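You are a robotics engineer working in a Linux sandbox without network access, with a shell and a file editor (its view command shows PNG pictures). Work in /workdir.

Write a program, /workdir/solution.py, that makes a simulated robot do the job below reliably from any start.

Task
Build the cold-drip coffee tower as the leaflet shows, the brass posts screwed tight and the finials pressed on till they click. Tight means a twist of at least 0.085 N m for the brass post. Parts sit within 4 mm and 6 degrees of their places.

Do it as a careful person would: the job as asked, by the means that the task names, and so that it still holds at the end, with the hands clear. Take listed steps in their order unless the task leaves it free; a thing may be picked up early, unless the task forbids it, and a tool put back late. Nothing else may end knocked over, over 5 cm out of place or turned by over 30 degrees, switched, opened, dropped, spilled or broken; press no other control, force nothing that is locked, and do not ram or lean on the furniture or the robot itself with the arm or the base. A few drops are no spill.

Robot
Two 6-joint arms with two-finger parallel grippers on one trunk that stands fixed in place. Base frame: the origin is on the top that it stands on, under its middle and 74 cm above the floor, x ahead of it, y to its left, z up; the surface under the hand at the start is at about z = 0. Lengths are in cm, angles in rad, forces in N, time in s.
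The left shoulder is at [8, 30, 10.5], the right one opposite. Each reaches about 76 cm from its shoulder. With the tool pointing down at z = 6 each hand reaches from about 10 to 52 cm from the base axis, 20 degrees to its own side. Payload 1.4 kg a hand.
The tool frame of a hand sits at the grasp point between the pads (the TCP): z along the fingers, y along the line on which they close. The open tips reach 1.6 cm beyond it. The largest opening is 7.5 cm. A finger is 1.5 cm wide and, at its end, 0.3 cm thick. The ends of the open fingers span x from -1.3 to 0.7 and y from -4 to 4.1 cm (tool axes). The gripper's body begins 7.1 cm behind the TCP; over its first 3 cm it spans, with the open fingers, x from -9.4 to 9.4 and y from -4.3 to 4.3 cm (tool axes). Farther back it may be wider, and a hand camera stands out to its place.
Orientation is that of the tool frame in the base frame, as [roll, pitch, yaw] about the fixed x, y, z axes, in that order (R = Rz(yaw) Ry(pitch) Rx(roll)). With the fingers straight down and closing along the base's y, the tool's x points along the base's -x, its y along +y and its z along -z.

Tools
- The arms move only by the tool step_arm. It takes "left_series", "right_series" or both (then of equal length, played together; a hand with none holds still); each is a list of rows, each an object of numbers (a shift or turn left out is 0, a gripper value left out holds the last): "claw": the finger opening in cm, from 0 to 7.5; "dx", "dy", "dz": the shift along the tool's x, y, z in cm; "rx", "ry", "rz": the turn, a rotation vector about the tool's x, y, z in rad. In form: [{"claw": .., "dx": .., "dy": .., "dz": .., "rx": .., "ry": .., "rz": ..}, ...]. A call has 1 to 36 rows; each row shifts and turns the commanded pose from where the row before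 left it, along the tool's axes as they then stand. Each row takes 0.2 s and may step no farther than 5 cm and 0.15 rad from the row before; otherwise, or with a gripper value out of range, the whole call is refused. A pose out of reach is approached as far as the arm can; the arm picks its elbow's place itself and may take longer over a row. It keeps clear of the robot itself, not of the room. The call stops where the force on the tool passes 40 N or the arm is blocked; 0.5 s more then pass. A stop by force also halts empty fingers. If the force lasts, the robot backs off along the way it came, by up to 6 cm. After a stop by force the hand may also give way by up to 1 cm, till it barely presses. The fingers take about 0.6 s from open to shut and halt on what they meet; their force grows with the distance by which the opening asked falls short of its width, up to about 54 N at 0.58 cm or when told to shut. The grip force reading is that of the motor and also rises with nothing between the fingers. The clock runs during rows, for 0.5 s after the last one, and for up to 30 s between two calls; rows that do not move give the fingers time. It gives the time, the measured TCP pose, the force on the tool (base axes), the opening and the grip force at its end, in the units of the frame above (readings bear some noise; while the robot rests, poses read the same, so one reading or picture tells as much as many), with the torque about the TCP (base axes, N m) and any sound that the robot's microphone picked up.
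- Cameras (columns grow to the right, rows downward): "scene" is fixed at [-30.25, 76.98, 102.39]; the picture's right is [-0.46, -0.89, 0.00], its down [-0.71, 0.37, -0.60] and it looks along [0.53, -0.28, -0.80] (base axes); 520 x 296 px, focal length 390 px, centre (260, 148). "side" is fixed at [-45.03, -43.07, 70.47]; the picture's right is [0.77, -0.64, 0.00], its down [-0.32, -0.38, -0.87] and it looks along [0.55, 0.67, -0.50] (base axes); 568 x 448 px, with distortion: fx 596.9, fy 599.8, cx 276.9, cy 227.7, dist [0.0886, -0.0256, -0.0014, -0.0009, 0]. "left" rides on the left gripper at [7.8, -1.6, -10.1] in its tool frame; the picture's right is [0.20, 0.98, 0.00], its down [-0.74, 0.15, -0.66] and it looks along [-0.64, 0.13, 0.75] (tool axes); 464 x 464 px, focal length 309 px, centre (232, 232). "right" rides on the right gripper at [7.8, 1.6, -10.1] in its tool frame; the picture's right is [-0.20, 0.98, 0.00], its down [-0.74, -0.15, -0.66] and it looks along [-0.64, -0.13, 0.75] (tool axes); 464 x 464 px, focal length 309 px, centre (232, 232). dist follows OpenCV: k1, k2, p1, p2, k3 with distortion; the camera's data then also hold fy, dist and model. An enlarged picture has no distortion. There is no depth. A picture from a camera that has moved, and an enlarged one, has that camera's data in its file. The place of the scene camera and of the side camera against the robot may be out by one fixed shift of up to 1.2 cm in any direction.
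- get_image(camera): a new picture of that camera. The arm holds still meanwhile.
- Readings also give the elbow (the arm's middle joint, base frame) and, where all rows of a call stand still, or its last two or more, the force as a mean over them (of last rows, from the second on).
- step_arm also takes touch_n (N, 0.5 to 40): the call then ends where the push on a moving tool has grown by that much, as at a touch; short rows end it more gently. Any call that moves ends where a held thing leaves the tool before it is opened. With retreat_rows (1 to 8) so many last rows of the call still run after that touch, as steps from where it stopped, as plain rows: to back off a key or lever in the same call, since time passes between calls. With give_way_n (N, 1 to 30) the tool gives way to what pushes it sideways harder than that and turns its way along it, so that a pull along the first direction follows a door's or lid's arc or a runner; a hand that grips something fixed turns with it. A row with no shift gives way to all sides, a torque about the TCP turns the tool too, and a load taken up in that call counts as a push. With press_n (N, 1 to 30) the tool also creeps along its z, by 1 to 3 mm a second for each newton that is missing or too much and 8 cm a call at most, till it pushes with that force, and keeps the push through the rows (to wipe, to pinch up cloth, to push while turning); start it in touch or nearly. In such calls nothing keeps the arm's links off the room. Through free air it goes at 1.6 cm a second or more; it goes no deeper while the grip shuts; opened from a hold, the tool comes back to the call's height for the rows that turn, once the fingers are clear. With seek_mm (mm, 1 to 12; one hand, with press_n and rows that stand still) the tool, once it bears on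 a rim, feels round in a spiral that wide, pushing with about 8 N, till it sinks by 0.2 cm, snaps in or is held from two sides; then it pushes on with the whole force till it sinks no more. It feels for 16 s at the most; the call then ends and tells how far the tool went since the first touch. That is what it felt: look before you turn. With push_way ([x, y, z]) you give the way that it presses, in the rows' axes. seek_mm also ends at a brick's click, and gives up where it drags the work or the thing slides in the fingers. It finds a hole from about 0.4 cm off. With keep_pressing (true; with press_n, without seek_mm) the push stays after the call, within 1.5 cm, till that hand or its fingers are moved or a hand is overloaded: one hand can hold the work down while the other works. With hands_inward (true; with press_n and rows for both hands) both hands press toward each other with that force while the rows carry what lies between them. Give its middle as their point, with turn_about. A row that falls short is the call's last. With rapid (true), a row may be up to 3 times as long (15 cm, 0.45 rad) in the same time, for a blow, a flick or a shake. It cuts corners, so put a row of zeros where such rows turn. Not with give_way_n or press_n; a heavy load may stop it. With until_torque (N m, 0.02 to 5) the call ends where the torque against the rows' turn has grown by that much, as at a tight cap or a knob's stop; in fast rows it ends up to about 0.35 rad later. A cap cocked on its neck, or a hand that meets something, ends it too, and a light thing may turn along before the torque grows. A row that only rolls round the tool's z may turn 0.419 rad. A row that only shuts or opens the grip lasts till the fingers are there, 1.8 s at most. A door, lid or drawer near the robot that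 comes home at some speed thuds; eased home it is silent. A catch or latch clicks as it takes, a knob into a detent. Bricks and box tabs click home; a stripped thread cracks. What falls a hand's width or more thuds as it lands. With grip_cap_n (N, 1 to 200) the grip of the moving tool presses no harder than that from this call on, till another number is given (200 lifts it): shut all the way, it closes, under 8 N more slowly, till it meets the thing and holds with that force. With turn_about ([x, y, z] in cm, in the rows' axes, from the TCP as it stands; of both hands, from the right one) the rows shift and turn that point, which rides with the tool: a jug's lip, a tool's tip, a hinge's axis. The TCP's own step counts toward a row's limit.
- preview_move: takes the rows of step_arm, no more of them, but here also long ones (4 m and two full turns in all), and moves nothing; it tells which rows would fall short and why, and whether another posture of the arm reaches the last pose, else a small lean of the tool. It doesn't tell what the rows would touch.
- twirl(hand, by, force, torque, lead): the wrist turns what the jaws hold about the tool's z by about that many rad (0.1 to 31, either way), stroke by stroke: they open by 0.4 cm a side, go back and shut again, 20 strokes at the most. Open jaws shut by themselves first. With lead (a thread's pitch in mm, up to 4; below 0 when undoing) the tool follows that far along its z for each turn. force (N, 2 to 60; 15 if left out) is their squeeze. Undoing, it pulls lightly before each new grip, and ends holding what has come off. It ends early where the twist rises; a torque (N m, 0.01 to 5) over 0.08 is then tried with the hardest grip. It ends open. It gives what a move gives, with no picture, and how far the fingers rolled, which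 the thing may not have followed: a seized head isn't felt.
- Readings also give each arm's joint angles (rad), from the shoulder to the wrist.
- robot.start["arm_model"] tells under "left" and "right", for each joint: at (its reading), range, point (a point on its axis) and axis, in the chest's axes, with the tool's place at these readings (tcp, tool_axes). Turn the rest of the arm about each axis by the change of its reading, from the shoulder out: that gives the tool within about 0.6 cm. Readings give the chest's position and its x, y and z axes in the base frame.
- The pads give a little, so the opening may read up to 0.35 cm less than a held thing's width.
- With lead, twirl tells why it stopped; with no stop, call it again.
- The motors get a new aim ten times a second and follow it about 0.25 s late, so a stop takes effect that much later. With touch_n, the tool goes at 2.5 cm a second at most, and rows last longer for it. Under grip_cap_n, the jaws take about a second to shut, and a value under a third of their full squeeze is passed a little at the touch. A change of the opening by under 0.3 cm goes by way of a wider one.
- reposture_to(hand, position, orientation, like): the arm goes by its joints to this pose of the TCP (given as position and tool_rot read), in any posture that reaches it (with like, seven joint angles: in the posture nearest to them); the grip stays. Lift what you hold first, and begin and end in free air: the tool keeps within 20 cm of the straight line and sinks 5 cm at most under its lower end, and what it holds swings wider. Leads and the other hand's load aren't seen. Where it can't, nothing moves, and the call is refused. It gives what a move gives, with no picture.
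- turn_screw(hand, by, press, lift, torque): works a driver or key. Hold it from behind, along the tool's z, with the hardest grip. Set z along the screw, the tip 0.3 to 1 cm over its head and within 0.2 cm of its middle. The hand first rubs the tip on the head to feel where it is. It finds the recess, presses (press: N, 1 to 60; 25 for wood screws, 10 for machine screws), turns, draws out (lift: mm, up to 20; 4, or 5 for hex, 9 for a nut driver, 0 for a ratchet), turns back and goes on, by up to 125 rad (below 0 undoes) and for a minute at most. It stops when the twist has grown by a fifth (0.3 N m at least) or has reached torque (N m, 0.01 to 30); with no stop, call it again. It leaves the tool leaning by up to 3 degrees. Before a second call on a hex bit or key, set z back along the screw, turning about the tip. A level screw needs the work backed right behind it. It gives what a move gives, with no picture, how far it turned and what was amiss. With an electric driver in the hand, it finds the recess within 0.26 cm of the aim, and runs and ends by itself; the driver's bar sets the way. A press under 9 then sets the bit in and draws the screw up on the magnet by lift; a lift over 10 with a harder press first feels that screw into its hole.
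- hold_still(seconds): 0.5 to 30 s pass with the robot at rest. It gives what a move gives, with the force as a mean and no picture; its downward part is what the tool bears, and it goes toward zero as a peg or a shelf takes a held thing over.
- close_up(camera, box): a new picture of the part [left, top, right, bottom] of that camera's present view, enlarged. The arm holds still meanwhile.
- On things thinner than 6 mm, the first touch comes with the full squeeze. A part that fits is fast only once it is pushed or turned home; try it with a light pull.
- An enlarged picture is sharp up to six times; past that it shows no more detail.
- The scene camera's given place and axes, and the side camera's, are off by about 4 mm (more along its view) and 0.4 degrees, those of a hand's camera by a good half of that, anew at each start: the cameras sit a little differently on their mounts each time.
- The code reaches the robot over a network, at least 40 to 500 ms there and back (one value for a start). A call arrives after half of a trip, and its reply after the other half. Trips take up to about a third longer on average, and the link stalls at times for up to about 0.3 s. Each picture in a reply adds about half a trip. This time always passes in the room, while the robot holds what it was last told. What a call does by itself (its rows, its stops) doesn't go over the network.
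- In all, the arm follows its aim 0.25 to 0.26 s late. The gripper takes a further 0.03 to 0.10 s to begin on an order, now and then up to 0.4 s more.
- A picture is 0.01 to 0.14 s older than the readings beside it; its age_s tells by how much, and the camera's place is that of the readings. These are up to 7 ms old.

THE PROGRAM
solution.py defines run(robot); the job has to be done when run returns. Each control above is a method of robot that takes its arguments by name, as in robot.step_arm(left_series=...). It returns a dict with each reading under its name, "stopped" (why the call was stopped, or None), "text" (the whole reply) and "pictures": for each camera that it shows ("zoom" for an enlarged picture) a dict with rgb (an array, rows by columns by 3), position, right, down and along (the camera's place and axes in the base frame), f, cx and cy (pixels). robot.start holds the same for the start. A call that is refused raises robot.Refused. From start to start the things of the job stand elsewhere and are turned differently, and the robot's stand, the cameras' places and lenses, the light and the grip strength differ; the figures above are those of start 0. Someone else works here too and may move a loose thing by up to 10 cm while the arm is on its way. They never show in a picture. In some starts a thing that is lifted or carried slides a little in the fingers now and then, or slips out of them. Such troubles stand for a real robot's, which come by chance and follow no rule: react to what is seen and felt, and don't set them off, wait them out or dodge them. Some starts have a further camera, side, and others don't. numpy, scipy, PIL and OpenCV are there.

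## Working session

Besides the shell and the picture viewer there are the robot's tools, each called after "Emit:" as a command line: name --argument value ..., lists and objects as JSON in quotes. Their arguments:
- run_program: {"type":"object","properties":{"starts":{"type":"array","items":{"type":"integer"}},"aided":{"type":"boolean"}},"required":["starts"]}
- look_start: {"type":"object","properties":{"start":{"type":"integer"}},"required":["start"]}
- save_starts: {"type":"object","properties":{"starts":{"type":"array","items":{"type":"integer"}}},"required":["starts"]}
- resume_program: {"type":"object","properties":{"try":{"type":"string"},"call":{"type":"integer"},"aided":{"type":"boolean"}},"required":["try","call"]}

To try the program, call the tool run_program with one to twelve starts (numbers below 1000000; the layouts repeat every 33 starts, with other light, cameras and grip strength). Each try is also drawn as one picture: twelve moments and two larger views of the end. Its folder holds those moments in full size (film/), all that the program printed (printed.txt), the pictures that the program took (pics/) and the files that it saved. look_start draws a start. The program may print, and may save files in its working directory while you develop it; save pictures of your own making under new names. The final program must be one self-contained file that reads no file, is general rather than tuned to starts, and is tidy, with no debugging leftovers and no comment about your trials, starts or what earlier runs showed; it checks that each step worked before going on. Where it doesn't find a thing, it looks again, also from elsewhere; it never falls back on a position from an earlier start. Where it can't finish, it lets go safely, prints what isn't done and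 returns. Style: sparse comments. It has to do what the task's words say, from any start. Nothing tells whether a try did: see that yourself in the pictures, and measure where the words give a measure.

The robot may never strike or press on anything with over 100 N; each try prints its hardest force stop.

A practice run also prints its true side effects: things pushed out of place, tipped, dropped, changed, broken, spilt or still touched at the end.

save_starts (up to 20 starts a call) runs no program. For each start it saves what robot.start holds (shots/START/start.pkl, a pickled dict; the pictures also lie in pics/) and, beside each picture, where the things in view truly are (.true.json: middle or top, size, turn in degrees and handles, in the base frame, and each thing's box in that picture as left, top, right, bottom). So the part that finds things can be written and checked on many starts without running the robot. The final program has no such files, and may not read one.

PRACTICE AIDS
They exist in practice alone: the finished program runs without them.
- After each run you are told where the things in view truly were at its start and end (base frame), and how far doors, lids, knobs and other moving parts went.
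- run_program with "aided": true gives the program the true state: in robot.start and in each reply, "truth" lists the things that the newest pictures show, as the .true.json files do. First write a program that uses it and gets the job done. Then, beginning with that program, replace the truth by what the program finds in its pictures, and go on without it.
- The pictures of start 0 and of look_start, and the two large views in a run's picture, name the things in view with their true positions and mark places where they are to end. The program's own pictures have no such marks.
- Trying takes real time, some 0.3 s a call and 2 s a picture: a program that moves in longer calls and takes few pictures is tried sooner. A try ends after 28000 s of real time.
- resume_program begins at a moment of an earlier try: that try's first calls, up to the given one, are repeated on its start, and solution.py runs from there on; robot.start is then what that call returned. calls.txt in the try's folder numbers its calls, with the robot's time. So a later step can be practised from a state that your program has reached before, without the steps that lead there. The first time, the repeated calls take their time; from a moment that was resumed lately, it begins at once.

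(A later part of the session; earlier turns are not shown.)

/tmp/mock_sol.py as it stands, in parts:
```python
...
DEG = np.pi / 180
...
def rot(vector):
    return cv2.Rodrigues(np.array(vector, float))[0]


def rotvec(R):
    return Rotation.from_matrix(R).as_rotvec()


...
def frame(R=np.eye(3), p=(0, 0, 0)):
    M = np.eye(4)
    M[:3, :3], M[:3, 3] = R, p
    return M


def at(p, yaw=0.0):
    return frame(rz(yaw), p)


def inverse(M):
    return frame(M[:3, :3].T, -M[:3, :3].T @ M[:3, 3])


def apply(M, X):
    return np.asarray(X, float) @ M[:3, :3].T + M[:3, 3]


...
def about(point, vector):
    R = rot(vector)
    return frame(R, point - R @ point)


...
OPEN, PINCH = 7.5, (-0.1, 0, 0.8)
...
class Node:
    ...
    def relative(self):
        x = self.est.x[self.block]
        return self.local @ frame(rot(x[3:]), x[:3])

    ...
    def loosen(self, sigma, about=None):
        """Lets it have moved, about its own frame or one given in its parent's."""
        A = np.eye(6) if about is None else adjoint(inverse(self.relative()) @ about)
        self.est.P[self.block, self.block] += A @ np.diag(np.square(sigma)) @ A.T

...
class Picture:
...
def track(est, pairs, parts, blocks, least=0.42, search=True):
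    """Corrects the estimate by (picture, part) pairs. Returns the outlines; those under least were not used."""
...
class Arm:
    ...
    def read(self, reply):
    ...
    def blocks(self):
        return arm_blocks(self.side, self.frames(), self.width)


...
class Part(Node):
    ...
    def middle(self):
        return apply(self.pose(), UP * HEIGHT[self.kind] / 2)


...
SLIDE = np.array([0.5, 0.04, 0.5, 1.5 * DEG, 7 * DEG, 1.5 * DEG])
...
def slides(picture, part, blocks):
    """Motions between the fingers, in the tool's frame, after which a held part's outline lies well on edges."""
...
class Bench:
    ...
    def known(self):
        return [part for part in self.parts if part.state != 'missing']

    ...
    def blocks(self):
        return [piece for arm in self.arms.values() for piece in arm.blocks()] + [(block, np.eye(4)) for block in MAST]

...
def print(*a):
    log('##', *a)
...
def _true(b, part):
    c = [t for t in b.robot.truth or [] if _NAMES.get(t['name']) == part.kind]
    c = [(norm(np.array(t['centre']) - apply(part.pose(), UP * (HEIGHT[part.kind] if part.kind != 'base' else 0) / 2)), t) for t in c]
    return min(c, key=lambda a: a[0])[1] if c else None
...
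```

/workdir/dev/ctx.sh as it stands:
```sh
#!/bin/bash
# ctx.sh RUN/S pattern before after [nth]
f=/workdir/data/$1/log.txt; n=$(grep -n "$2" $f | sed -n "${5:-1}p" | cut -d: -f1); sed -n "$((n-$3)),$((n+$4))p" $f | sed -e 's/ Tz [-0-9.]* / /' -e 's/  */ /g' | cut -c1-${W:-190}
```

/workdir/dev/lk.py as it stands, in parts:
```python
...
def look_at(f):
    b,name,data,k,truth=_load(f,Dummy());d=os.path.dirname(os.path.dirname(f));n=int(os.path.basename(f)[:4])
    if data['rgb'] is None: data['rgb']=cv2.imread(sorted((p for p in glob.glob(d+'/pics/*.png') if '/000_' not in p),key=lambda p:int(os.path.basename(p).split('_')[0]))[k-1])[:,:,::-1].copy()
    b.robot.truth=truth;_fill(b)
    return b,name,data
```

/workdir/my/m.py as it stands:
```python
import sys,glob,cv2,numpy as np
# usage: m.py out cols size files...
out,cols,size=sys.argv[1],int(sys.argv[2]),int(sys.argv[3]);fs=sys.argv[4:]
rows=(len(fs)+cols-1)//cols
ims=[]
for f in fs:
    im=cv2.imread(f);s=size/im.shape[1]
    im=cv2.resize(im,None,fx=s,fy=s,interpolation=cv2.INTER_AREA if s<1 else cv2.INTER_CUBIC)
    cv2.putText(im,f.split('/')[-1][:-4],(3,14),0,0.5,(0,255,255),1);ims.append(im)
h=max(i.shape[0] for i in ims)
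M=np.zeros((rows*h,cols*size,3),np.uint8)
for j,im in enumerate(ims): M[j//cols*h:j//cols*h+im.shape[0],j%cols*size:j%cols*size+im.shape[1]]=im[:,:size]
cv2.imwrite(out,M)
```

```bash
cd /workdir; python my/m.py my/a.jpg 2 700 data/027/36/views/0492.jpg data/027/36/views/0498.jpg data/027/36/views/0501.jpg data/027/36/views/0507.jpg; cat src/b_est.py
```

```text
# ---------------------------------------------------------------- the estimate

class Filter:
    """The mean and covariance of everything that is not known exactly."""

    def __init__(self):
        self.x, self.P = np.zeros(0), np.zeros((0, 0))

    def grow(self, sigma):
        block = slice(len(self.x), len(self.x) + len(sigma))
        self.x, self.P = np.r_[self.x, np.zeros(len(sigma))], block_diag(self.P, np.diag(np.square(sigma)))
        return block

    def measure(self, G, residual, sigma):
        gain = self.P @ G.T @ np.linalg.inv(G @ self.P @ G.T + np.diag(np.square(sigma)))
        self.x, self.P = self.x + gain @ residual, self.P - gain @ G @ self.P

    def fade(self, block, keep, sigma):
        """Keeps that share of what is known of a block and adds fresh uncertainty."""
        self.x[block] *= keep
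        self.P[block] *= np.reshape(keep, (-1, 1))
        self.P[:, block] *= keep
        self.P[block, block] += np.diag(np.square(sigma))


def spread(xy, z, tilt, yaw):
    return np.array([xy, xy, z, tilt * DEG, tilt * DEG, yaw * DEG])


class Node:
    """A rigid thing, with an uncertain pose in its parent's frame."""

    def __init__(self, est, kind, local, sigma, parent=None):
        self.est, self.kind, self.local, self.parent = est, kind, local, parent
        self.block = est.grow(sigma)

    def relative(self):
        x = self.est.x[self.block]
        return self.local @ frame(rot(x[3:]), x[:3])

    def pose(self):
        return self.parent.pose() @ self.relative() if self.parent else self.relative()

    def position(self):
        return self.pose()[:3, 3]

    def jacobian(self):
        J = self.parent.jacobian() if self.parent else np.zeros((6, len(self.est.x)))
        J[:, self.block] += adjoint(self.pose())
        return J

    def loosen(self, sigma, about=None):
        """Lets it have moved, about its own frame or one given in its parent's."""
        A = np.eye(6) if about is None else adjoint(inverse(self.relative()) @ about)
        self.est.P[self.block, self.block] += A @ np.diag(np.square(sigma)) @ A.T

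    def reset(self, parent, local, sigma):
        """Starts afresh from a pose, with an uncertainty along the parent's axes."""
        self.parent, self.local = parent, local
        self.est.fade(self.block, 0.0, np.zeros(6))
        self.loosen(sigma, at(local[:3, 3]))

    def attach(self, parent):
        """Changes the parent and keeps the pose, with all that is known of it."""
        M, J = self.pose(), self.jacobian()
        F = np.eye(len(self.est.x))
        F[self.block] = adjoint(inverse(M)) @ (J - parent.jacobian() if parent else J)
        self.est.P = F @ self.est.P @ F.T
        self.est.x[self.block] = 0
        self.parent, self.local = parent, inverse(parent.pose()) @ M if parent else M

    def motion_against(self, other, M):
        """How the state moves this node against the other, as a small motion of the frame M."""
        return adjoint(inverse(M)) @ (self.jacobian() - other.jacobian() if other else self.jacobian())


# ---------------------------------------------------------------- pictures

class Picture:
    def __init__(self, camera, data):
        self.camera, self.rgb = camera, np.asarray(data['rgb'], np.float32)
        self.focal = np.array([data['f'], data.get('fy', data['f'])])
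        self.centre, self.size = np.array([data['cx'], data['cy']]), np.array(self.rgb.shape[1::-1])
        self.smooth = cv2.GaussianBlur(self.rgb, (0, 0), 0.7)
        self.known = data.get('known', np.ones(self.rgb.shape[:2], bool))
        self.levels = {}

    def project(self, X, C=None):
        """Pixels and depths of points."""
        c = apply(inverse(self.camera.pose() if C is None else C), X)
        return c[..., :2] / np.maximum(c[..., 2:], 0.1) * self.focal + self.centre, c[..., 2]

    def on_plane(self, uv, z):
        C = self.camera.pose()
        rays = np.c_[(uv - self.centre) / self.focal, np.ones(len(uv))] @ C[:3, :3].T
        return C[:3, 3] + rays * ((z - C[2, 3]) / np.minimum(rays[:, 2], -1e-3))[:, None]

    def inside(self, uv, border=3):
        x, y = np.clip(uv, 0, self.size - 1).astype(int).T
        return ((uv > border) & (uv < self.size - border)).all(-1) & self.known[y, x]

    def steps(self, uv, normal, reach):
        """The offsets and strengths of the clearest edges across each point of an outline."""
        s = np.arange(-reach - 1, reach + 1.01, 0.5)
        along, profile = normal[:, ::-1] * [1, -1], 0
        for k in (-1.2, 0, 1.2):
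            at_ = ((uv + k * along - 0.5)[:, None] + s[:, None] * normal[:, None]).astype(np.float32)
            profile = profile + cv2.remap(self.smooth, at_, None, cv2.INTER_LINEAR, borderMode=cv2.BORDER_REPLICATE) / 3
        g = norm(profile[:, 2:] - profile[:, :-2], axis=2)
        a, b, c = g[:, :-2], g[:, 1:-1], g[:, 2:]
        strength = np.where((b >= a) & (b > c), b * b / (b * b + (2 + 0.025 * profile[:, 2:-2].mean(2)) ** 2), 0)
        offset = s[2:-2] + 0.25 * (a - c) / np.minimum(a - 2 * b + c, -1e-6)
        light = profile.mean(2) + 5
        offset += 0.4 * (light[:, 4:] - light[:, :-4]) / (light[:, 4:] + light[:, :-4])  # blur lets the brighter side grow
        rank = strength * (1 + 0.05 * np.log1p(b))
        best = np.argsort(-rank, axis=1)[:, :4]
        return np.take_along_axis(offset, best, 1), np.take_along_axis(strength, best, 1)

    def edge_maps(self, scale):
        """Edge strength by direction (eight of them), in a copy of the picture shrunk by scale."""
        if scale not in self.levels:
            small = cv2.resize(self.rgb, None, fx=1 / scale, fy=1 / scale, interpolation=cv2.INTER_AREA)
            small = cv2.GaussianBlur(small, (0, 0), 0.9)
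            gx, gy = cv2.Sobel(small, -1, 1, 0) / 8, cv2.Sobel(small, -1, 0, 1) / 8
            xx, xy, yy = (gx * gx).sum(2), (gx * gy).sum(2), (gy * gy).sum(2)
            floor = xx + yy + (2 + 0.025 * small.mean(2)) ** 2
            self.levels[scale] = np.array([np.maximum((xx - yy) * np.float32(np.cos(a)) + 2 * xy * np.float32(np.sin(a)), 0) / floor
                                           for a in np.arange(8) * np.pi / 4])
        return self.levels[scale]


def direction_bin(normal):
    return np.round(np.arctan2(normal[..., 1], normal[..., 0]) * 8 / np.pi).astype(int) % 8


class Outline:
    """The edges of one part that one picture should show."""

    def __init__(self, picture, part, others, blocks, gap=3.5):
        self.picture, self.part = picture, part
        C, self.M = picture.camera.pose(), part.pose()
        eye = C[:3, 3]
        own_eye = apply(inverse(self.M), eye)
        local, way = outline(part.kind, own_eye, picture.focal[0], gap)
        X = apply(self.M, local)
        uv, depth = picture.project(X, C)
        shown = ~hidden_by(part.kind, local, own_eye)
        self.whole = shown.sum()
        keep = np.flatnonzero(shown & picture.inside(uv) & (depth > 2))
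        for other, M in others:
            if other is not part and len(keep) and self.may_hide(other, M, eye):
                A = inverse(M)
                keep = keep[~hidden_by(other.kind, apply(A, X[keep]), apply(A, eye))]
        for block, M in blocks:
            if len(keep):
                A = inverse(M)
                keep = keep[~block.hides(apply(A, X[keep]), apply(A, eye), 0.12)]
        X, self.uv, depth = X[keep], uv[keep], depth[keep]
        along = unit(picture.project(X + 0.01 * way[keep] @ self.M[:3, :3].T, C)[0] - self.uv)
        self.normal = along[:, ::-1] * [-1, 1]
        across = self.normal * picture.focal
        pull = np.c_[across, -((self.uv - picture.centre) * self.normal).sum(1)] / depth[:, None] @ C[:3, :3].T
        self.middle = X.mean(0) if len(X) else self.M[:3, 3]
        self.rows = np.c_[pull, np.cross(X - self.middle, pull)]
        self.G = part.motion_against(picture.camera, at(self.middle))
        self.ray, self.quality, self.shares = self.middle - eye, 0.0, np.ones(len(X))
        if part.kind == 'collar':  # black on black hardly shows
            self.shares[~on_silhouette(part.kind, local[keep], way[keep], own_eye)] = 0.15

    def may_hide(self, other, M, eye):
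        mine, theirs = apply(self.M, UP * HEIGHT[self.part.kind] / 2) - eye, apply(M, UP * HEIGHT[other.kind] / 2) - eye
        sizes = [np.hypot(RADIUS[kind], HEIGHT[kind] / 2) for kind in (self.part.kind, other.kind)]
        return norm(unit(mine) - unit(theirs)) < 1.3 * (sizes[0] / norm(mine) + sizes[1] / norm(theirs))

    def model_error(self):
        pixel = norm(self.ray) / self.picture.focal[0]
        size = np.hypot(RADIUS[self.part.kind], HEIGHT[self.part.kind] / 2)
        sideways = np.hypot(0.01, 0.15 * pixel)
        shift = sideways ** 2 * np.eye(3) + np.outer(self.ray, self.ray) * (sideways / size) ** 2
        return block_diag(shift, np.eye(3) * (sideways / size) ** 2)

    def pixel_jacobian(self):
        C = self.picture.camera.pose()
        c = self.ray @ C[:3, :3]
        return np.c_[np.eye(2), -c[:2] / c[2]] * self.picture.focal[:, None] / c[2] @ C[:3, :3].T @ self.G[:3]

    def best_shift(self, covariance):
        """Where the whole outline fits best, within three sigma of where it is expected."""
        reach = min(3 * np.sqrt(np.linalg.eigvalsh(covariance)[1]) + 2, 200)
        size = self.uv.std(0).min()
        scale = 2 ** int(np.clip(np.log2(max(min(reach / 8, size / 4), 1)), 0, 3))
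        n = int(reach / scale) + 1
        maps = np.pad(self.picture.edge_maps(scale), ((0, 0), (n + 1, n + 1), (n + 1, n + 1)))
        score = sum(maps[k, y + 1:y + 2 * n + 2, x + 1:x + 2 * n + 2]
                    for (x, y), k in zip((self.uv / scale).astype(int), direction_bin(self.normal))) / len(self.uv)
        shifts = np.stack(np.meshgrid(*[np.arange(-n, n + 1.0) * scale] * 2), -1)
        distance = (shifts @ np.linalg.inv(covariance + np.eye(2) * scale ** 2) * shifts).sum(-1)
        best = np.unravel_index(np.argmax(score - 0.01 * distance), score.shape)
        return shifts[best], score[best], scale


def fit_outlines(est, make, prior, reaches):
    """Moves the state till the outlines lie on edges. Returns them, with the covariance that follows."""
    x0, P0 = prior
    for reach in reaches:
        lines = make()
        if not lines:
            return [], P0
        G = np.vstack([line.G for line in lines])
        S = G @ P0 @ G.T + block_diag(*[line.model_error() for line in lines])
        mean, d = G @ (x0 - est.x), np.zeros(len(G))
        steps = [line.picture.steps(line.uv, line.normal, reach) for line in lines]
        for width in np.geomspace(reach / 2, 0.8, 7):
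            H, b = [], []
            for line, (offset, strength), move in zip(lines, steps, d.reshape(-1, 6)):
                miss = offset - (line.rows @ move)[:, None]
                weight = strength * np.exp(-0.5 * (miss / width) ** 2)
                line.quality = np.average(weight.max(1), weights=line.shares)
                weight = weight / (weight.sum(1, keepdims=True) + 0.25) / (0.9 * width) ** 2
                H.append(line.rows.T * weight.sum(1) @ line.rows)
                b.append(line.rows.T @ (weight * miss).sum(1))
            H = block_diag(*H)
            K = np.linalg.inv(np.eye(len(G)) + H @ S)
            pull = K @ (np.concatenate(b) + H @ (d - mean))
            d = mean + S @ pull
        est.x = x0 + P0 @ G.T @ pull
    P = P0 - P0 @ G.T @ K @ H @ G @ P0
    return lines, (P + P.T) / 2


def track(est, pairs, parts, blocks, least=0.42, search=True):
    """Corrects the estimate by (picture, part) pairs. Returns the outlines; those under least were not used."""
    def outlines(chosen):
        others = [(part, part.pose()) for part in parts]
        lines = [Outline(picture, part, others, blocks) for picture, part in chosen]
        return [line for line in lines if len(line.uv) >= 8]

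    prior = est.x.copy(), est.P.copy()
    for line in sorted(outlines(pairs if search else []), key=lambda line: -len(line.uv)):
        for line in outlines([(line.picture, line.part)]):
            G = line.pixel_jacobian()
            covariance = G @ est.P @ G.T
            if np.trace(covariance) > 1.5 ** 2:
                shift, score, scale = line.best_shift(covariance)
                if score > least:
                    est.measure(G, shift, [scale, scale])
    lines, P = fit_outlines(est, lambda: outlines(pairs), prior, (7 if search else 4, 3))
    good = [line for line in lines if line.quality >= least]
    if len(good) < len(lines):
        again, P = fit_outlines(est, lambda: outlines([(line.picture, line.part) for line in good]), prior, (3,))
        lines = again + [line for line in lines if line not in good]
        if not again:
            est.x = prior[0]
    est.P = P
    return lines
```

View /workdir/my/a.jpg

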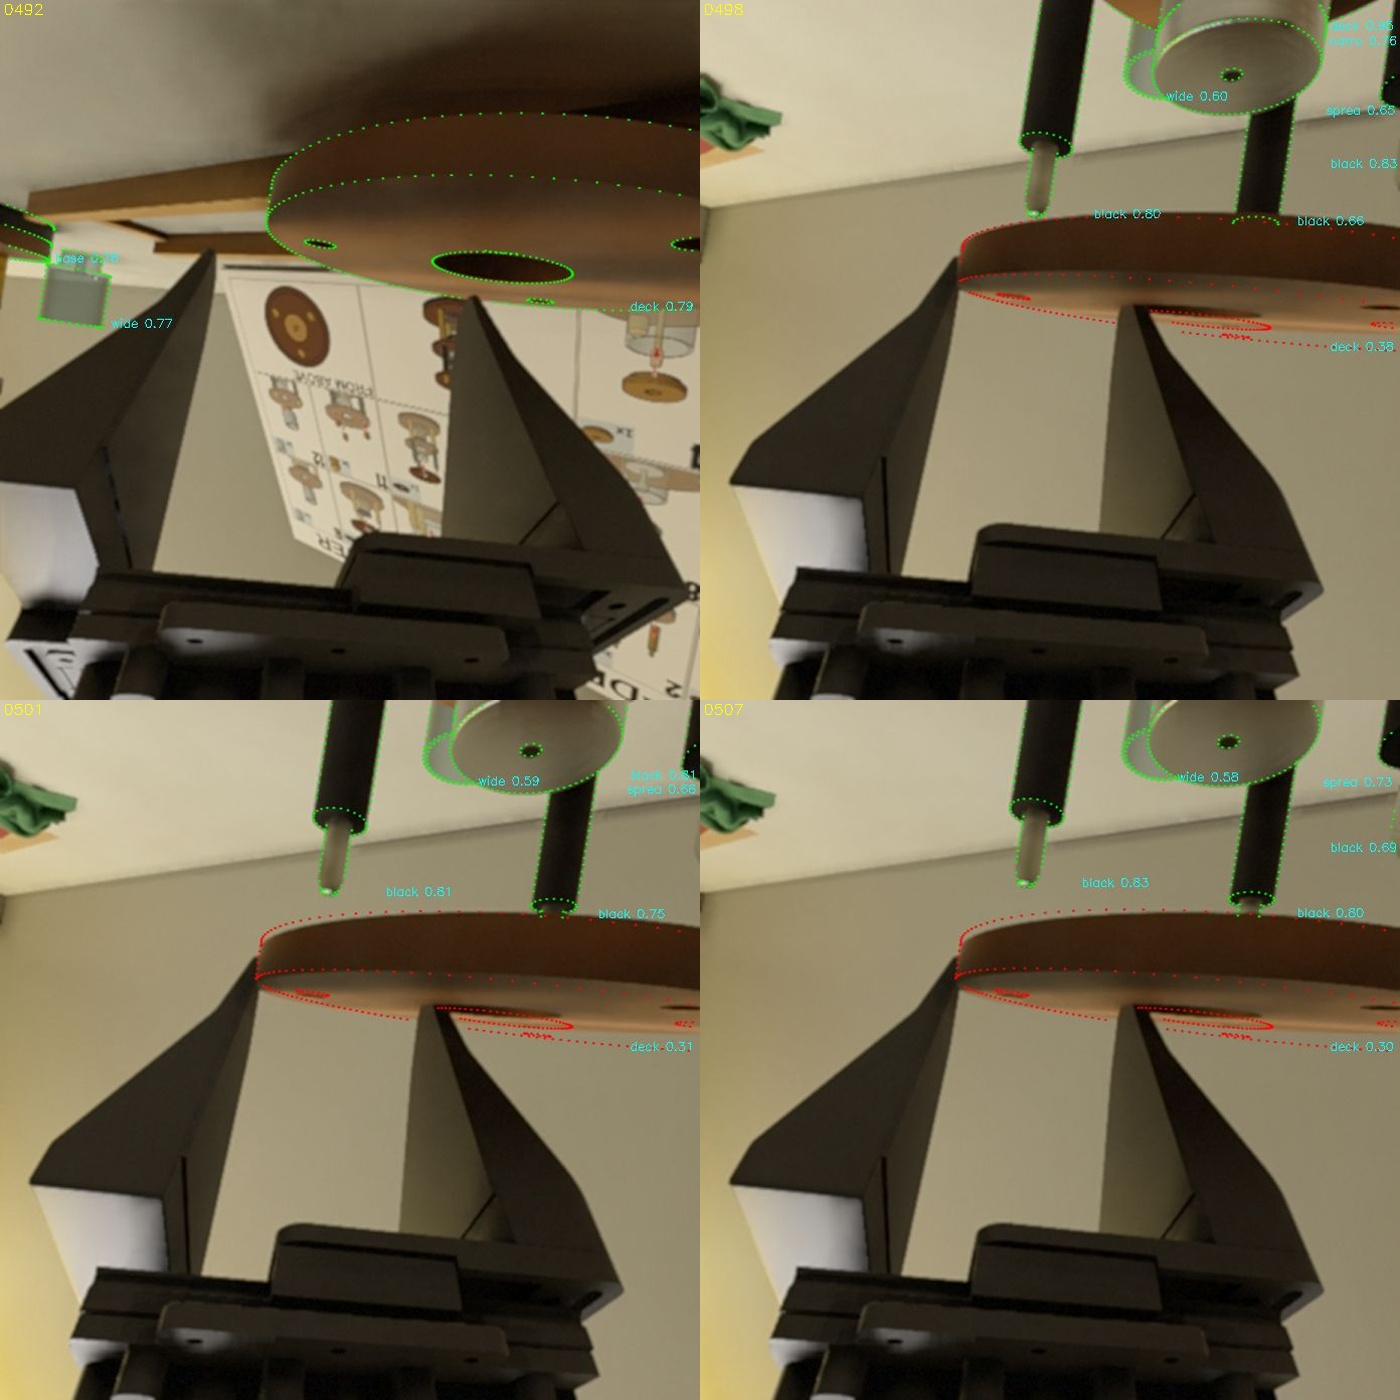

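```bash
cd /workdir; cat dev/lk.py; cat dev/ed.py; sed -n 1,400p src/a_geom.py | sed -n 150,337p
```

```text
"""offline access to the looks of a run"""
import sys,os,glob,pickle
_src=''.join(open(f).read() for f in sorted(glob.glob('/workdir/src/[a-z]_*.py')))+open('/workdir/dev/wrap.py').read().replace('#CFG#','CFG.update(views=False)')
open('/tmp/lk_sol.py','w').write(_src);exec(compile(_src,'/tmp/lk_sol.py','exec'))
_LOG[0]=open('/dev/null','w');print=_print
def _fill(b):
    for a in b.arms.values(): a.refused=getattr(a,'refused',[])
    b.daring=getattr(b,"daring",0)
    for p in b.parts+[b.rack]:
        if not hasattr(p,"ray"):
            p.ray,p.handled=None,False;p.trusted=p.pose() if p.ever_seen else None
            if p.ever_seen and p.state!="held": b.known_free+=list(p.position()[:2]+circle(max(RADIUS[p.kind],4),8))
            if p is b.rack and p.ever_seen: p.state="loose"
class Dummy: n=0;pics=0;truth=None
def look_at(f):
    b,name,data,k,truth=_load(f,Dummy());d=os.path.dirname(os.path.dirname(f));n=int(os.path.basename(f)[:4])
    if data['rgb'] is None: data['rgb']=cv2.imread(sorted((p for p in glob.glob(d+'/pics/*.png') if '/000_' not in p),key=lambda p:int(os.path.basename(p).split('_')[0]))[k-1])[:,:,::-1].copy()
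    b.robot.truth=truth;_fill(b)
    return b,name,data
def sub(f,a,b,n=1):
    f='/workdir/src/'+f if '/' not in f else f
    s=open(f).read(); assert s.count(a)>=1,(f,a); assert n==0 or s.count(a)==1,('ambiguous',a); open(f,'w').write(s.replace(a,b))
def between(f,a,b,new):
    f='/workdir/src/'+f if '/' not in f else f
    s=open(f).read(); assert s.count(a)==1,(f,a,s.count(a)); i=s.index(a); j=s.index(b,i+len(a)) if b else len(s); open(f,'w').write(s[:i]+new+s[j:])
    d = np.hypot(u, v)
    c = (UPPER_ARM ** 2 + d * d - FOREARM @ FOREARM) / (2 * UPPER_ARM * d)
    if abs(c) > 1:
        return None
    shoulder = np.arctan2(u, v) - np.arccos(c)
    fore = np.arctan2(UPPER_ARM * np.cos(shoulder) - v, u - UPPER_ARM * np.sin(shoulder)) + np.arctan2(FOREARM[2], FOREARM[0])
    return np.array([swing, shoulder, fore - shoulder, pitch - fore, np.arcsin(np.clip(N[1, 0], -1, 1)),
                     np.arctan2(-N[1, 2], N[1, 1])])


def slack(q):
    return -1.0 if q is None else min((q - LIMITS[:, 0]).min(), (LIMITS[:, 1] - q).min())


def hand_pose(p, heading, lean):
    """The tool at p with its closing line level and its fingers leaning towards heading."""
    return frame(rz(heading) @ ry(np.pi / 2 - lean) @ WRIST_TO_TOOL, p)


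def heading_of(M):
    return np.arctan2(-M[0, 1], M[1, 1])


def bearing(side, p):
    return np.arctan2(*(np.asarray(p)[:2] - foot_of(side)[:2])[::-1])


class Block:
    """A convex piece of the robot or the room."""

    def __init__(self, corners):
        self.corners = np.array(corners, float)
        hull = ConvexHull(self.corners)
        self.corners, self.planes = self.corners[hull.vertices], np.unique(np.round(hull.equations, 5), axis=0)
        self.centre = (self.corners.min(0) + self.corners.max(0)) / 2
        self.radius = norm(self.corners - self.centre, axis=1).max()
        edges = np.vstack([np.linspace(*hull.points[face[[k, k - 1]]], 20) for face in hull.simplices for k in range(3)])
        self.samples = edges[np.unique(np.round(edges / 2.5), axis=0, return_index=True)[1]]

    def distance(self, X):
        return (X @ self.planes[:, :3].T + self.planes[:, 3]).max(1)

    def hides(self, X, eye, margin):
        a = X @ self.planes[:, :3].T + self.planes[:, 3] - margin
        b = self.planes[:, :3] @ eye + self.planes[:, 3] - margin
        if b.max() < 1:
            return np.zeros(len(X), bool)
        with np.errstate(all='ignore'):
            t = a / (a - b)
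        enter, leave = np.where(a > 0, t, 0).max(1), np.where(b > 0, t, 1).min(1)
        return (enter < leave) & ~((a > 0) & (b > 0)).any(1)


def box(x, y, z):
    return list(itertools.product(x, y, z))


def rod(a, b, radius):
    a, b = np.array(a, float), np.array(b, float)
    across = np.linalg.svd((b - a)[None])[2][1:]
    return [p + r for p in (a, b) for r in circle(radius * 1.05, 8) @ across]


def finger(sign):
    tip, waist, root = box((-0.6, 0.7), (0, 0.3), [1.6]), box((-3.2, 0.7), (0, 0.8), [-1.1]), box((-8.6, 0.7), (0.1, 2.7), [-6.3])
    return [Block(np.array(piece) * [1, sign, 1]) for piece in (tip + waist, waist + root)]


FINGERS = {1: finger(1), -1: finger(-1)}
PALM = [Block(box((-9.4, 1.0), (-4.8, 4.8), (-9.0, -6.3))), Block(rod((-4.4, 0, -9), (-4.4, 0, -20), 3.4))]
HAND_CAMERA = {side: [Block(box((7.3, 10.2), (-1.6 * s - 1.4, -1.6 * s + 1.4), (-12.7, -9.7))),
                      Block(rod((0, 0, -9), (8.7, -1.6 * s, -11.6), 0.9))] for side, s in SIDES.items()}
LINK_BLOCKS = [Block(rod((0, 0, -10.4), (1, 0, 3.6), 4.8)), Block(box((-3.6, 3.6), (-4.2, 4.2), (0, 30))),
               Block(box((-3.5, 8), (-4.2, 4.2), (-3.6, 8.5)) + box([27.5], (-3.6, 3.6), (2.8, 9.4))),
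               Block(box((-2, 11), (-4.2, 4.2), (-3.4, 3.6)) + box((3.5, 11), (-3.2, 3.2), [10]))]


def arm_blocks(side, frames, width):
    """The pieces of an arm, each with its frame."""
    tool = frames[6]
    pieces = [(block, tool @ at((0, sign * width / 2, 0))) for sign in (1, -1) for block in FINGERS[sign]]
    return pieces + [(block, tool) for block in PALM + HAND_CAMERA[side]] + list(zip(LINK_BLOCKS, frames))


MAST = [Block(rod((0, 0, 0), (0, 0, 9), 5.4)), Block(rod((1, 0, 8), (-16, 0, 55), 2.6)), Block(box((-19, -6), (-6, 6), (54, 68)))]


# ---------------------------------------------------------------- the parts

def solid(z0, z1, r0, r1=None, bore=0.0, edges='bts', xy=(0, 0)):
    """A frustum. Its edges that show: b bottom, t top, s sides, i top of the bore, j bottom of the bore."""
    return (*xy, z0, z1, r0, r0 if r1 is None else r1, bore, edges)


def post(shoulder, top):
    return [solid(0.02, shoulder, 0.84), solid(shoulder, top - 0.43, 0.396, edges='s'), solid(top - 0.43, top, 0.4, 0.23, edges='ts')]


def cap(radius, bore):
    return [solid(0, 0.7, radius - 0.515, radius - 0.33, bore=bore, edges='bs'), solid(0.7, 1.68, radius, bore=bore, edges='btsi')]


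def footed_glass(radius, foot, height):
    return [solid(0.06, 0.3, 1.772, 1.9, edges='b'), solid(0.3, foot, 1.9, edges='s'),
            solid(foot, height, radius, bore=radius - 0.25, edges='btsi')]


BOLTS = circle(5.5, 3)
RACK = [(kind, (x, y, 0.8)) for kind, y in (('brass', -2.8), ('black', 2.8)) for x in (-8.75, -3.25, 2.25)] + [('valve', (8.75, 0, 1.1))]
SHAPES = {
    'base': [solid(0, 1.21, 8.58, edges='b'), solid(1.21, 2.39, 8.58, bore=2.92, edges='btsi')]
    + [solid(2.4, 3.55, 0.29, edges='s', xy=xy) for xy in BOLTS],
    'deck': [solid(0, 1.0, 6.995, bore=2.01, edges='btsij')] + [solid(1.0, 1.0, 0.48, edges='t', xy=xy) for xy in BOLTS],
    'brass': post(9.2, 11.8),
    'black': post(8.8, 11.0),
    'valve': [solid(0, 1.7, 0.3, edges='s'), solid(1.7, 2.13, 0.888, edges='bt'), solid(2.15, 7.5, 0.26, edges='s'),
              solid(7.5, 9.0, 0.49, edges='bs'), solid(9.0, 9.4, 0.49, 0.3, edges='ts')],
    'finial': [solid(0, 1.55, 0.893, edges='bs'), solid(1.55, 2.2, 0.9, 0.51, edges='ts')],
    'beaker': [solid(0.17, 7.4, 2.797, bore=2.55, edges='btsi')],
    'narrow': footed_glass(2.39, 1.7, 6.6),
    'wide': footed_glass(2.894, 1.76, 7.2),
    'collar': cap(2.78, 1.2),
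    'spreader': cap(2.385, 0.3),
    'lid': cap(2.88, 0.735),
    'filter': [solid(0.09, 0.36, 1.98, edges='bt'), solid(0.36, 2.6, 0.296, edges='s'), solid(2.6, 3.7, 0.538)],
    'rack': [solid(0, 0.8, 3.4, xy=(x, y)) for x in (-8.75, -3.25, 2.25, 8.75) for y in (-2.8, 2.8)] + [solid(0.8, 2.8, 1.2, xy=(8.75, 0))],
}
GLASSES = ('beaker', 'narrow', 'wide')
HEIGHT = {kind: max(s[3] for s in shape) for kind, shape in SHAPES.items()}
RADIUS = {kind: max(s[4] for s in shape) for kind, shape in SHAPES.items()}
LYING = {'valve': 93.4 * DEG, 'filter': 113.2 * DEG, **dict.fromkeys(('brass', 'black', 'finial', *GLASSES), 90 * DEG)}


def lift_of(kind, tilt):
    """The height of a part's origin when it is tilted and touches the table."""
    return max(r * np.sin(tilt) - z * np.cos(tilt) for s in SHAPES[kind] for z, r in zip(s[2:4], s[4:6]))


def outline(kind, eye, focal, gap):
    """Points on the edges that a part shows to the eye (in its own frame), and the edges' directions there."""
    points, ways = [], []
    for x, y, z0, z1, r0, r1, bore, edges in SHAPES[kind]:
        d = eye - [x, y, (z0 + z1) / 2]
        per_cm, level = focal / norm(d) / gap, np.hypot(d[0], d[1])
        for edge in edges:
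            if edge == 's':
                cosine = ((r0 + r1) / 2 + (r1 - r0) / (z1 - z0) * d[2]) / level
                if abs(cosine) > 0.95:
                    continue
                count = int(np.clip((z1 - z0) * per_cm * level / norm(d), 1, 40))
                u = (np.arange(count)[:, None] + 0.5) / count * 0.9 + 0.05
                for a in np.arctan2(d[1], d[0]) + np.array([-1, 1]) * np.arccos(cosine):
                    low = np.array([x + r0 * np.cos(a), y + r0 * np.sin(a), z0])
                    way = np.array([x + r1 * np.cos(a), y + r1 * np.sin(a), z1]) - low
                    points.append(low + u * way)
                    ways.append(np.tile(unit(way), (count, 1)))
            else:
                r, z = {'b': (r0, z0), 't': (r1, z1), 'i': (bore, z1), 'j': (bore, z0)}[edge]
                ring = circle(1, int(np.clip(6.3 * r * per_cm, 6, 140)))
                points.append(np.c_[[x, y] + r * ring, np.full(len(ring), z)])
                ways.append(np.c_[-ring[:, 1], ring[:, 0], np.zeros(len(ring))])
    return np.vstack(points), np.vstack(ways)


def hidden_by(kind, X, eye, margin=0.03):
    """Which points the part hides from the eye (all in its own frame)."""
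    hidden, D = np.zeros(len(X), bool), eye - X
    for x, y, z0, z1, r0, r1, bore, _ in SHAPES[kind]:
        if z1 == z0:
            continue
        P, r = X[:, :2] - [x, y], min(r0, r1) - margin
        with np.errstate(all='ignore'):
            ta, tb = (z0 + margin - X[:, 2]) / D[:, 2], (z1 - margin - X[:, 2]) / D[:, 2]
            a, b = (D[:, :2] ** 2).sum(1), (P * D[:, :2]).sum(1)
            root = np.sqrt(b * b - a * ((P * P).sum(1) - r * r))
            enter = np.maximum(np.maximum(np.minimum(ta, tb), (-b - root) / a), 0)
            leave = np.minimum(np.minimum(np.maximum(ta, tb), (-b + root) / a), 1)
            through = enter < leave
            if bore:
                ends = [norm(P + D[:, :2] * t[:, None], axis=1) for t in (enter, leave)]
                through &= np.maximum(*ends) > bore + margin
        hidden |= through
    return hidden


def on_silhouette(kind, X, way, eye):
    aside = 0.15 * unit(np.cross(way, X - eye))
    return ~(hidden_by(kind, 2 * (X + aside) - eye, eye) & hidden_by(kind, 2 * (X - aside) - eye, eye))
```

```bash
cd /workdir; export OMP_NUM_THREADS=1; cat > my/t1.py <<'E'
exec(open('/workdir/dev/lk.py').read())
b,name,data=look_at('data/027/36/looks/0498.pkl')
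pic=Picture(b.cameras[name],data);part=b.arms[name].load;blocks=b.blocks()
x,P,local=b.est.x.copy(),b.est.P.copy(),part.local
ims=[]
def fit(move,share,tag):
    b.est.x,b.est.P,part.local=x.copy(),P.copy(),move@local
    part.loosen(share*SLIDE,at(PINCH))
    l=track(b.est,[(pic,part)],b.known(),blocks)
    D=part.relative()@inverse(local@frame(rot(x[part.block][3:]),x[part.block][:3]))
    print(tag,'move',(apply(move,PINCH)-PINCH),rotvec(move[:3,:3])/DEG,'q %.2f'%l[0].quality,len(l[0].uv),'->',apply(D,PINCH)-PINCH,rotvec(D[:3,:3])/DEG,'err',part.middle()-_true(b,part)['centre'])
for m in slides(pic,part,blocks): fit(m,0.5,'slide')
for a in range(-8,9,2): fit(about(PINCH,(0,a*DEG,0)),0.5,'y')
for a in range(-6,7,2): fit(about(PINCH,np.array(part.relative()[:3,2])*0+np.cross(part.relative()[:3,2],(0,1,0))*a*DEG),0.5,'x')
E
python my/t1.py
```

```text
slide move [ 2.19 -0.    0.65] [  0. -16.   0.] q 0.19 256 -> [ 2.19 -0.    0.65] [  0. -16.  -0.] err [-0.78  0.91 -1.67]
slide move [ 0.44 -0.    0.17] [ 0. -6.  0.] q 0.25 236 -> [ 0.44 -0.    0.17] [ 0. -6. -0.] err [-0.31  0.46 -0.02]
slide move [ 0.17 -0.    0.73] [0. 4. 0.] q 0.26 249 -> [ 0.17 -0.    0.73] [0. 4. 0.] err [ 0.04  0.14 -0.13]
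slide move [-0.11 -0.    1.08] [0. 6. 0.] q 0.28 239 -> [-0.11 -0.    1.08] [ 0.  6. -0.] err [ 0.36 -0.15 -0.13]
slide move [ 0.46  0.   -0.79] [ 0. 16.  0.] q 0.19 216 -> [ 0.46  0.   -0.79] [ 0. 16. -0.] err [-1.04  1.12  0.73]
y move [0. 0. 0.] [ 0. -8.  0.] q 0.25 247 -> [0. 0. 0.] [-0. -8. -0.] err [-0.17  0.33  0.42]
y move [0. 0. 0.] [ 0. -6.  0.] q 0.14 243 -> [0. 0. 0.] [ 0. -6. -0.] err [-0.19  0.35  0.43]
y move [0. 0. 0.] [ 0. -4.  0.] q 0.37 232 -> [0. 0. 0.] [ 0. -4. -0.] err [-0.21  0.36  0.44]
y move [0. 0. 0.] [ 0. -2.  0.] q 0.32 222 -> [0. 0. 0.] [ 0. -2.  0.] err [-0.23  0.38  0.45]
y move [0. 0. 0.] [0. 0. 0.] q 0.38 222 -> [0. 0. 0.] [0. 0. 0.] err [-0.25  0.4   0.45]
y move [0. 0. 0.] [0. 2. 0.] q 0.53 228 -> [0.29 0.43 0.01] [ 2.53  1.4  -1.71] err [-0.09  0.79  0.02]
y move [0. 0. 0.] [0. 4. 0.] q 0.35 229 -> [0. 0. 0.] [0. 4. 0.] err [-0.28  0.43  0.48]
y move [0. 0. 0.] [0. 6. 0.] q 0.39 228 -> [0. 0. 0.] [ 0.  6. -0.] err [-0.3   0.44  0.49]
y move [0. 0. 0.] [0. 8. 0.] q 0.35 228 -> [0. 0. 0.] [ 0.  8. -0.] err [-0.32  0.46  0.5 ]
x move [0. 0. 0.] [-3.16  0.    5.1 ] q 0.15 221 -> [0. 0. 0.] [-3.16 -0.    5.1 ] err [-0.16  0.38  0.9 ]
x move [0. 0. 0.] [-2.55  0.    3.06] q 0.25 230 -> [0. 0. 0.] [-2.55 -0.    3.06] err [-0.22  0.42  0.76]
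x move [0. 0. 0.] [-1.28  0.    1.53] q 0.19 234 -> [0. 0. 0.] [-1.28 -0.    1.53] err [-0.23  0.41  0.61]
x move [0. 0. 0.] [0. 0. 0.] q 0.38 222 -> [0. 0. 0.] [0. 0. 0.] err [-0.25  0.4   0.45]
x move [0. 0. 0.] [ 1.28  0.   -1.54] q 0.80 224 -> [-0.02  0.23  0.27] [ 2.98  0.23 -2.44] err [0.07 0.35 0.01]
x move [0. 0. 0.] [ 2.54  0.   -3.08] q 0.82 223 -> [-0.01  0.21  0.26] [ 3.44  0.16 -2.1 ] err [0.08 0.32 0.  ]
x move [0. 0. 0.] [ 3.81  0.   -4.62] q 0.80 223 -> [-0.01  0.23  0.26] [ 3.09  0.2  -2.39] err [0.06 0.35 0.01]
```

```bash
cd /workdir; W=200 dev/ctx.sh 027/40 "missed the finial" 16 42
```

```text
 476 t931 step l n4 [41.75, 36.91, 28.4] F [-4.1, 0.3, -3.2] w 3.25 0.0 
STEP 14 finial call 476 t 931.3 cpu 78
 > carry Place(finial [11.19 40.34 0. ]) Place(finial [33.97 41.95 22.41])
 > plan Place(finial [11.19 40.34 0. ]) Place(finial [33.97 41.95 22.41])
 < plan [St(r finial h-60 lean22 cost2.3 at [ 20.59 -52.1 0.01]) .. St(r finial h72 lean22 cost2.5 at [16.4 2.4 0. ])] cpu4.7
 > take St(r finial h-60 lean22 cost2.3 at [ 20.59 -52.1 0.01])
 477 t937 step r n1 claw 4.2 [25.95, -24.76, 21.22] F [0.5, -0.4, -0.3] w 4.2 0.1 
 478 t941 step r n15 claw 4.2 [20.44, -52.33, 11.62] F [0.4, -0.1, 1.7] w 4.2 0.0 
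 479 look right f309 cpu0.2 finiaL:0.52/100 
 480 t944 step r n8 [20.27, -51.42, 5.22] F [-0.4, 0.0, 1.5] w 4.2 0.1 
 481 t945 step r n2 [20.15, -51.42, 5.17] F [2.3, -1.6, 0.2] w 4.2 0.2 
 482 look right f309 cpu0.1 finiaL:0.42/100 
 483 t947 step r n5 [20.24, -51.75, 2.46] F [0.5, 0.8, 1.8] w 4.2 0.0 
 484 t948 step r n1 claw 0.0 {'grip_cap_n': 200} [19.91, -51.9, 2.4] F [-3.7, 3.9, 0.7] w 2.75 54.7 
 485 t949 step r n1 claw 4.2 [20.06, -51.84, 2.4] F [0.3, -3.1, 1.0] w 4.24 0.1 
 486 t951 step r n7 [20.23, -51.61, 11.6] F [-1.0, -0.6, -2.1] w 4.24 0.1 
## the fingers missed the finial; trying again
 > carry Place(finial [11.19 40.45 0. ]) Place(finial [33.96 42.05 22.41])
 > plan Place(finial [11.19 40.45 0. ]) Place(finial [33.96 42.05 22.41])
 < plan [St(r finial h-60 lean22 cost2.4 at [ 20.59 -51.62 0.01]) .. St(r finial h90 lean22 cost2.6 at [16.4 2.4 0. ])] cpu4.7
 > take St(r finial h-60 lean22 cost2.4 at [ 20.59 -51.62 0.01])
 487 t957 step r n1 claw 4.2 [20.06, -51.42, 11.55] F [1.8, -1.0, 1.2] w 4.24 0.2 
 488 look right f309 cpu0.2 finiaL:0.45/100 
 489 t959 step r n7 [20.12, -51.57, 5.09] F [0.7, 0.2, 2.5] w 4.24 0.0 
 490 look right f309 cpu0.1 finiaL:0.45/100 
 491 t961 step r n5 [20.18, -51.72, 2.4] F [-0.5, -0.4, 2.3] w 4.24 0.0 
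 492 t963 step r n1 claw 0.0 {'grip_cap_n': 200} [19.88, -51.7, 2.2] F [-4.5, 2.5, 0.7] w 2.71 55.5 
 493 t964 step r n1 claw 4.2 [19.99, -51.67, 2.24] F [-2.1, 1.4, -1.0] w 4.19 0.0 
 494 t966 step r n7 [20.12, -51.44, 11.54] F [0.1, -0.1, -2.8] w 4.19 0.1 
## the fingers missed the finial; trying again
 > carry Place(finial [11.19 40.45 0. ]) Place(finial [33.97 42.04 22.41])
 > plan Place(finial [11.19 40.45 0. ]) Place(finial [33.97 42.04 22.41])
 < plan [St(r finial h-60 lean28 cost2.3 at [ 20.6 -51.63 0.01]) .. St(r finial h54 lean28 cost2.6 at [16.4 2.4 0. ])] cpu4.8
 > take St(r finial h-60 lean28 cost2.3 at [ 20.6 -51.63 0.01])
 495 t973 step r n3 claw 4.2 [20.07, -51.2, 11.55] F [2.2, -1.9, 1.8] w 4.19 0.0 
 496 look right f309 cpu0.1 finiaL:0.51/100 
 497 t975 step r n7 [20.07, -51.49, 5.17] F [-0.6, 0.9, 1.3] w 4.19 0.1 
 498 look right f309 cpu0.2 finiaL:0.45/100 
 499 t977 step r n5 [20.13, -51.47, 2.43] F [0.2, 0.2, 2.0] w 4.19 0.1 
 500 t978 step r n1 claw 0.0 {'grip_cap_n': 200} [19.83, -51.55, 2.38] F [-1.4, 0.9, 3.7] w 2.56 54.9 
 501 t980 step r n1 claw 4.2 [19.99, -51.52, 2.36] F [0.5, -0.5, -1.0] w 4.15 0.2 
 502 t982 step r n7 [20.03, -51.42, 11.74] F [-0.1, 0.5, -3.0] w 4.15 0.1 
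## the fingers missed the finial; trying again
 > carry Place(finial [11.19 40.4 0. ]) Place(finial [33.96 42. 22.41])
 > plan Place(finial [11.19 40.4 0. ]) Place(finial [33.96 42. 22.41])
 < plan [St(r finial h-24 lean34 cost2.5 at [ 20.63 -51.44 0.02]) .. St(r finial h102 lean34 cost2.7 at [16.4 2.4 0. ])] cpu4.9
 > take St(r finial h-24 lean34 cost2.5 at [ 20.63 -51.44 0.02])
 503 t989 step r n7 claw 4.2 [19.78, -51.66, 11.61] F [1.0, -0.9, 1.0] w 4.15 0.1 
 > lose Part(finial [ 20.63 -51.44 0.02] tilt 0.4)
 504 look right f309 cpu0.2 finiaM:0.39/85 MISSING finial
## the finial is not where it was; trying again
 > peek 
 505 t993 step r n12 [19.02, -41.8, 16.61] F [-1.1, -0.6, -0.3] w 4.15 0.0 
 506 look right f309 cpu0.5 REJECTED MISSING finial
 > peek 
 507 t996 step r n6 [29.87, -32.38, 15.86] F [-2.4, -1.8, -1.6] w 4.15 0.0 
 508 look right f309 cpu0.8 REJECTED 
 > peek None 60 [-0.25 -0.84 -0.48]
 509 t999 step r n7 [17.68, -46.78, 13.0] F [1.6, -1.3, 0.8] w 4.15 0.0 
```

```bash
cd /workdir; W=220 dev/ctx.sh 027/34 "STEP 6" 0 62
```

```text
STEP 6 narrow call 319 t 664.3 cpu 51
 > carry Place(narrow [56.81 0.28 0.02]) Place(narrow [36.29 17.04 11.08])
 > plan Place(narrow [56.81 0.28 0.02]) Place(narrow [36.29 17.04 11.08])
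 < plan [St(l narrow h-30 lean40 cost1.4 at [56.81 0.28 0.02]) .. St(l narrow h-17 lean40 cost0.4 at [36.29 17.04 11.08])] cpu0.4
 > take St(l narrow h-30 lean40 cost1.4 at [56.81 0.28 0.02])
 320 t668 step l n8 claw 7.2 [56.46, 1.92, 12.59] F [5.3, -3.0, 1.5] w 7.24 0.1 
 321 look left f309 cpu0.3 narroL:0.08/73 
 > lose Part(narrow [56.81 0.28 0.02] tilt 0.3)
 322 t669 step l n1 [55.98, 2.21, 13.29] F [5.4, -2.4, 1.8] w 7.24 0.0 
## the narrow is not where it was; trying again
 > peek 
 323 t672 step l n9 [35.76, 16.98, 21.01] F [-0.4, -0.6, -0.8] w 7.24 0.1 
 324 look left f309 cpu0.6 deckB:0.95/59 collaB:0.90/24 lidL:0.91/46 spreaL:0.84/100 brassB:0.86/21 brassB:0.91/17 
 > peek None 60 [ 0.71 -0.47 -0.52]
 325 t676 step r n11 [39.44, -20.31, 18.3] F [0.6, 0.2, 2.0] w 7.52 0.1 
 326 look right f309 cpu0.3 baseB:0.94/51 deckB:0.93/28 collaB:0.77/45 lidL:0.87/100 beakeB:0.95/22 narroL:0.74/100 spreaL:0.86/64 finiaL:0.96/44 brassB:0.86/53 brassB:0.90/37 
 > carry Place(narrow [56.78 0.29 0.02]) Place(narrow [36.25 17.03 11.08])
 > plan Place(narrow [56.78 0.29 0.02]) Place(narrow [36.25 17.03 11.08])
 < plan [St(l narrow h-42 lean45 cost1.5 at [56.78 0.29 0.02]) .. St(l narrow h-11 lean45 cost0.5 at [36.25 17.03 11.08])] cpu0.5
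 > take St(l narrow h-42 lean45 cost1.5 at [56.78 0.29 0.02])
 327 t679 step l n9 claw 7.2 [56.66, 1.43, 12.58] F [6.4, -3.7, 1.6] w 7.24 0.0 
 328 look left f309 cpu0.3 narroL:0.08/70 
 > lose Part(narrow [56.78 0.29 0.02] tilt 0.1)
 329 t681 step l n1 [56.91, 1.28, 13.46] F [2.6, -1.7, 0.3] w 7.24 0.1 
## the narrow is not where it was; trying again
 > peek 
 330 t684 step r n8 [31.98, -10.12, 21.1] F [2.9, 1.5, 2.6] w 7.52 0.0 
 331 look right f309 cpu0.6 baseB:0.91/22 lidL:0.85/100 spreaL:0.78/100 finiaL:0.92/100 
 > peek None 60 [ 0.82 0.29 -0.49]
 332 t687 step r n8 [36.03, -26.47, 16.16] F [-1.1, -0.2, 1.4] w 7.52 0.1 
 333 look right f309 cpu0.2 baseB:0.96/16 lidL:0.75/11 narroL:0.78/100 spreaL:0.82/100 
 > carry Place(narrow [56.83 0.28 0.01]) Place(narrow [36.26 17.02 11.08])
 > plan Place(narrow [56.83 0.28 0.01]) Place(narrow [36.26 17.02 11.08])
 < plan [St(l narrow h-12 lean40 cost1.6 at [56.83 0.28 0.01]) .. St(l narrow h-23 lean40 cost0.5 at [36.26 17.02 11.08])] cpu0.3
 > take St(l narrow h-12 lean40 cost1.6 at [56.83 0.28 0.01])
 334 t689 step l n6 claw 7.2 [56.74, 0.99, 14.13] F [-6.0, 4.2, -2.1] w 7.24 0.1 
 335 look left f309 cpu0.1 narroL:0.06/41 
## the narrow is not where it was; trying again
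 > carry Place(narrow [56.83 0.28 0.01]) Place(narrow [36.26 17.02 11.08])
 > plan Place(narrow [56.83 0.28 0.01]) Place(narrow [36.26 17.02 11.08])
 < plan [St(l narrow h-30 lean40 cost1.4 at [56.83 0.28 0.01]) .. St(l narrow h-23 lean40 cost0.5 at [36.26 17.02 11.08])] cpu0.3
 > take St(l narrow h-30 lean40 cost1.4 at [56.83 0.28 0.01])
 336 t692 step l n5 claw 7.2 [56.35, 2.09, 12.55] F [0.9, -1.2, -0.4] w 7.24 0.0 
 > lose Part(narrow [56.83 0.28 0.01] tilt 0.1)
 337 look left f309 cpu0.2 narroM:0.17/73 MISSING narrow
 338 t693 step l n1 [55.64, 2.48, 13.06] F [2.7, -0.5, 1.1] w 7.24 0.0 
## the narrow is not where it was; trying again
 > peek 
 339 t695 step r n4 [37.8, -19.02, 17.18] F [-3.7, -1.9, -3.1] w 7.52 0.2 
 340 look right f309 cpu0.5 baseB:0.93/28 lidL:0.86/78 spreaL:0.88/100 finiaL:0.92/100 brassB:0.87/14 
 > peek None 60 [ 0.58 0.64 -0.51]
 341 t698 step l n9 [32.33, 9.5, 18.93] F [0.2, -0.7, -1.9] w 7.24 0.0 
 342 look left f309 cpu0.2 baseB:0.87/37 deckB:0.92/89 deckL:0.89/64 lidL:0.87/72 beakeB:0.97/8 narroL:0.73/100 finiaL:0.92/100 brassB:0.88/23 brassB:0.88/71 brassB:0.67/44 
 > carry Place(narrow [56.81 0.28 0.02]) Place(narrow [36.26 17.02 11.09])
 > plan Place(narrow [56.81 0.28 0.02]) Place(narrow [36.26 17.02 11.09])
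 < plan [St(l narrow h-12 lean45 cost1.6 at [56.81 0.28 0.02]) .. St(l narrow h-23 lean45 cost0.5 at [36.26 17.02 11.09])] cpu0.3
 > take St(l narrow h-12 lean45 cost1.6 at [56.81 0.28 0.02])
 343 t701 step r n10 [32.35, -30.08, 28.92] F [0.6, 1.7, 0.2] w 7.52 0.0 
 344 t704 step l n9 claw 7.2 [56.61, 1.85, 12.45] F [6.3, -3.9, 1.3] w 7.24 0.0 
 345 look left f309 cpu0.2 narroL:0.09/71 
 > lose Part(narrow [56.81 0.28 0.02] tilt 0.1)
 346 t705 step l n3 [56.25, 1.8, 13.8] F [-5.0, 4.4, -1.5] w 7.24 0.1 
## the narrow is not where it was; trying again
```

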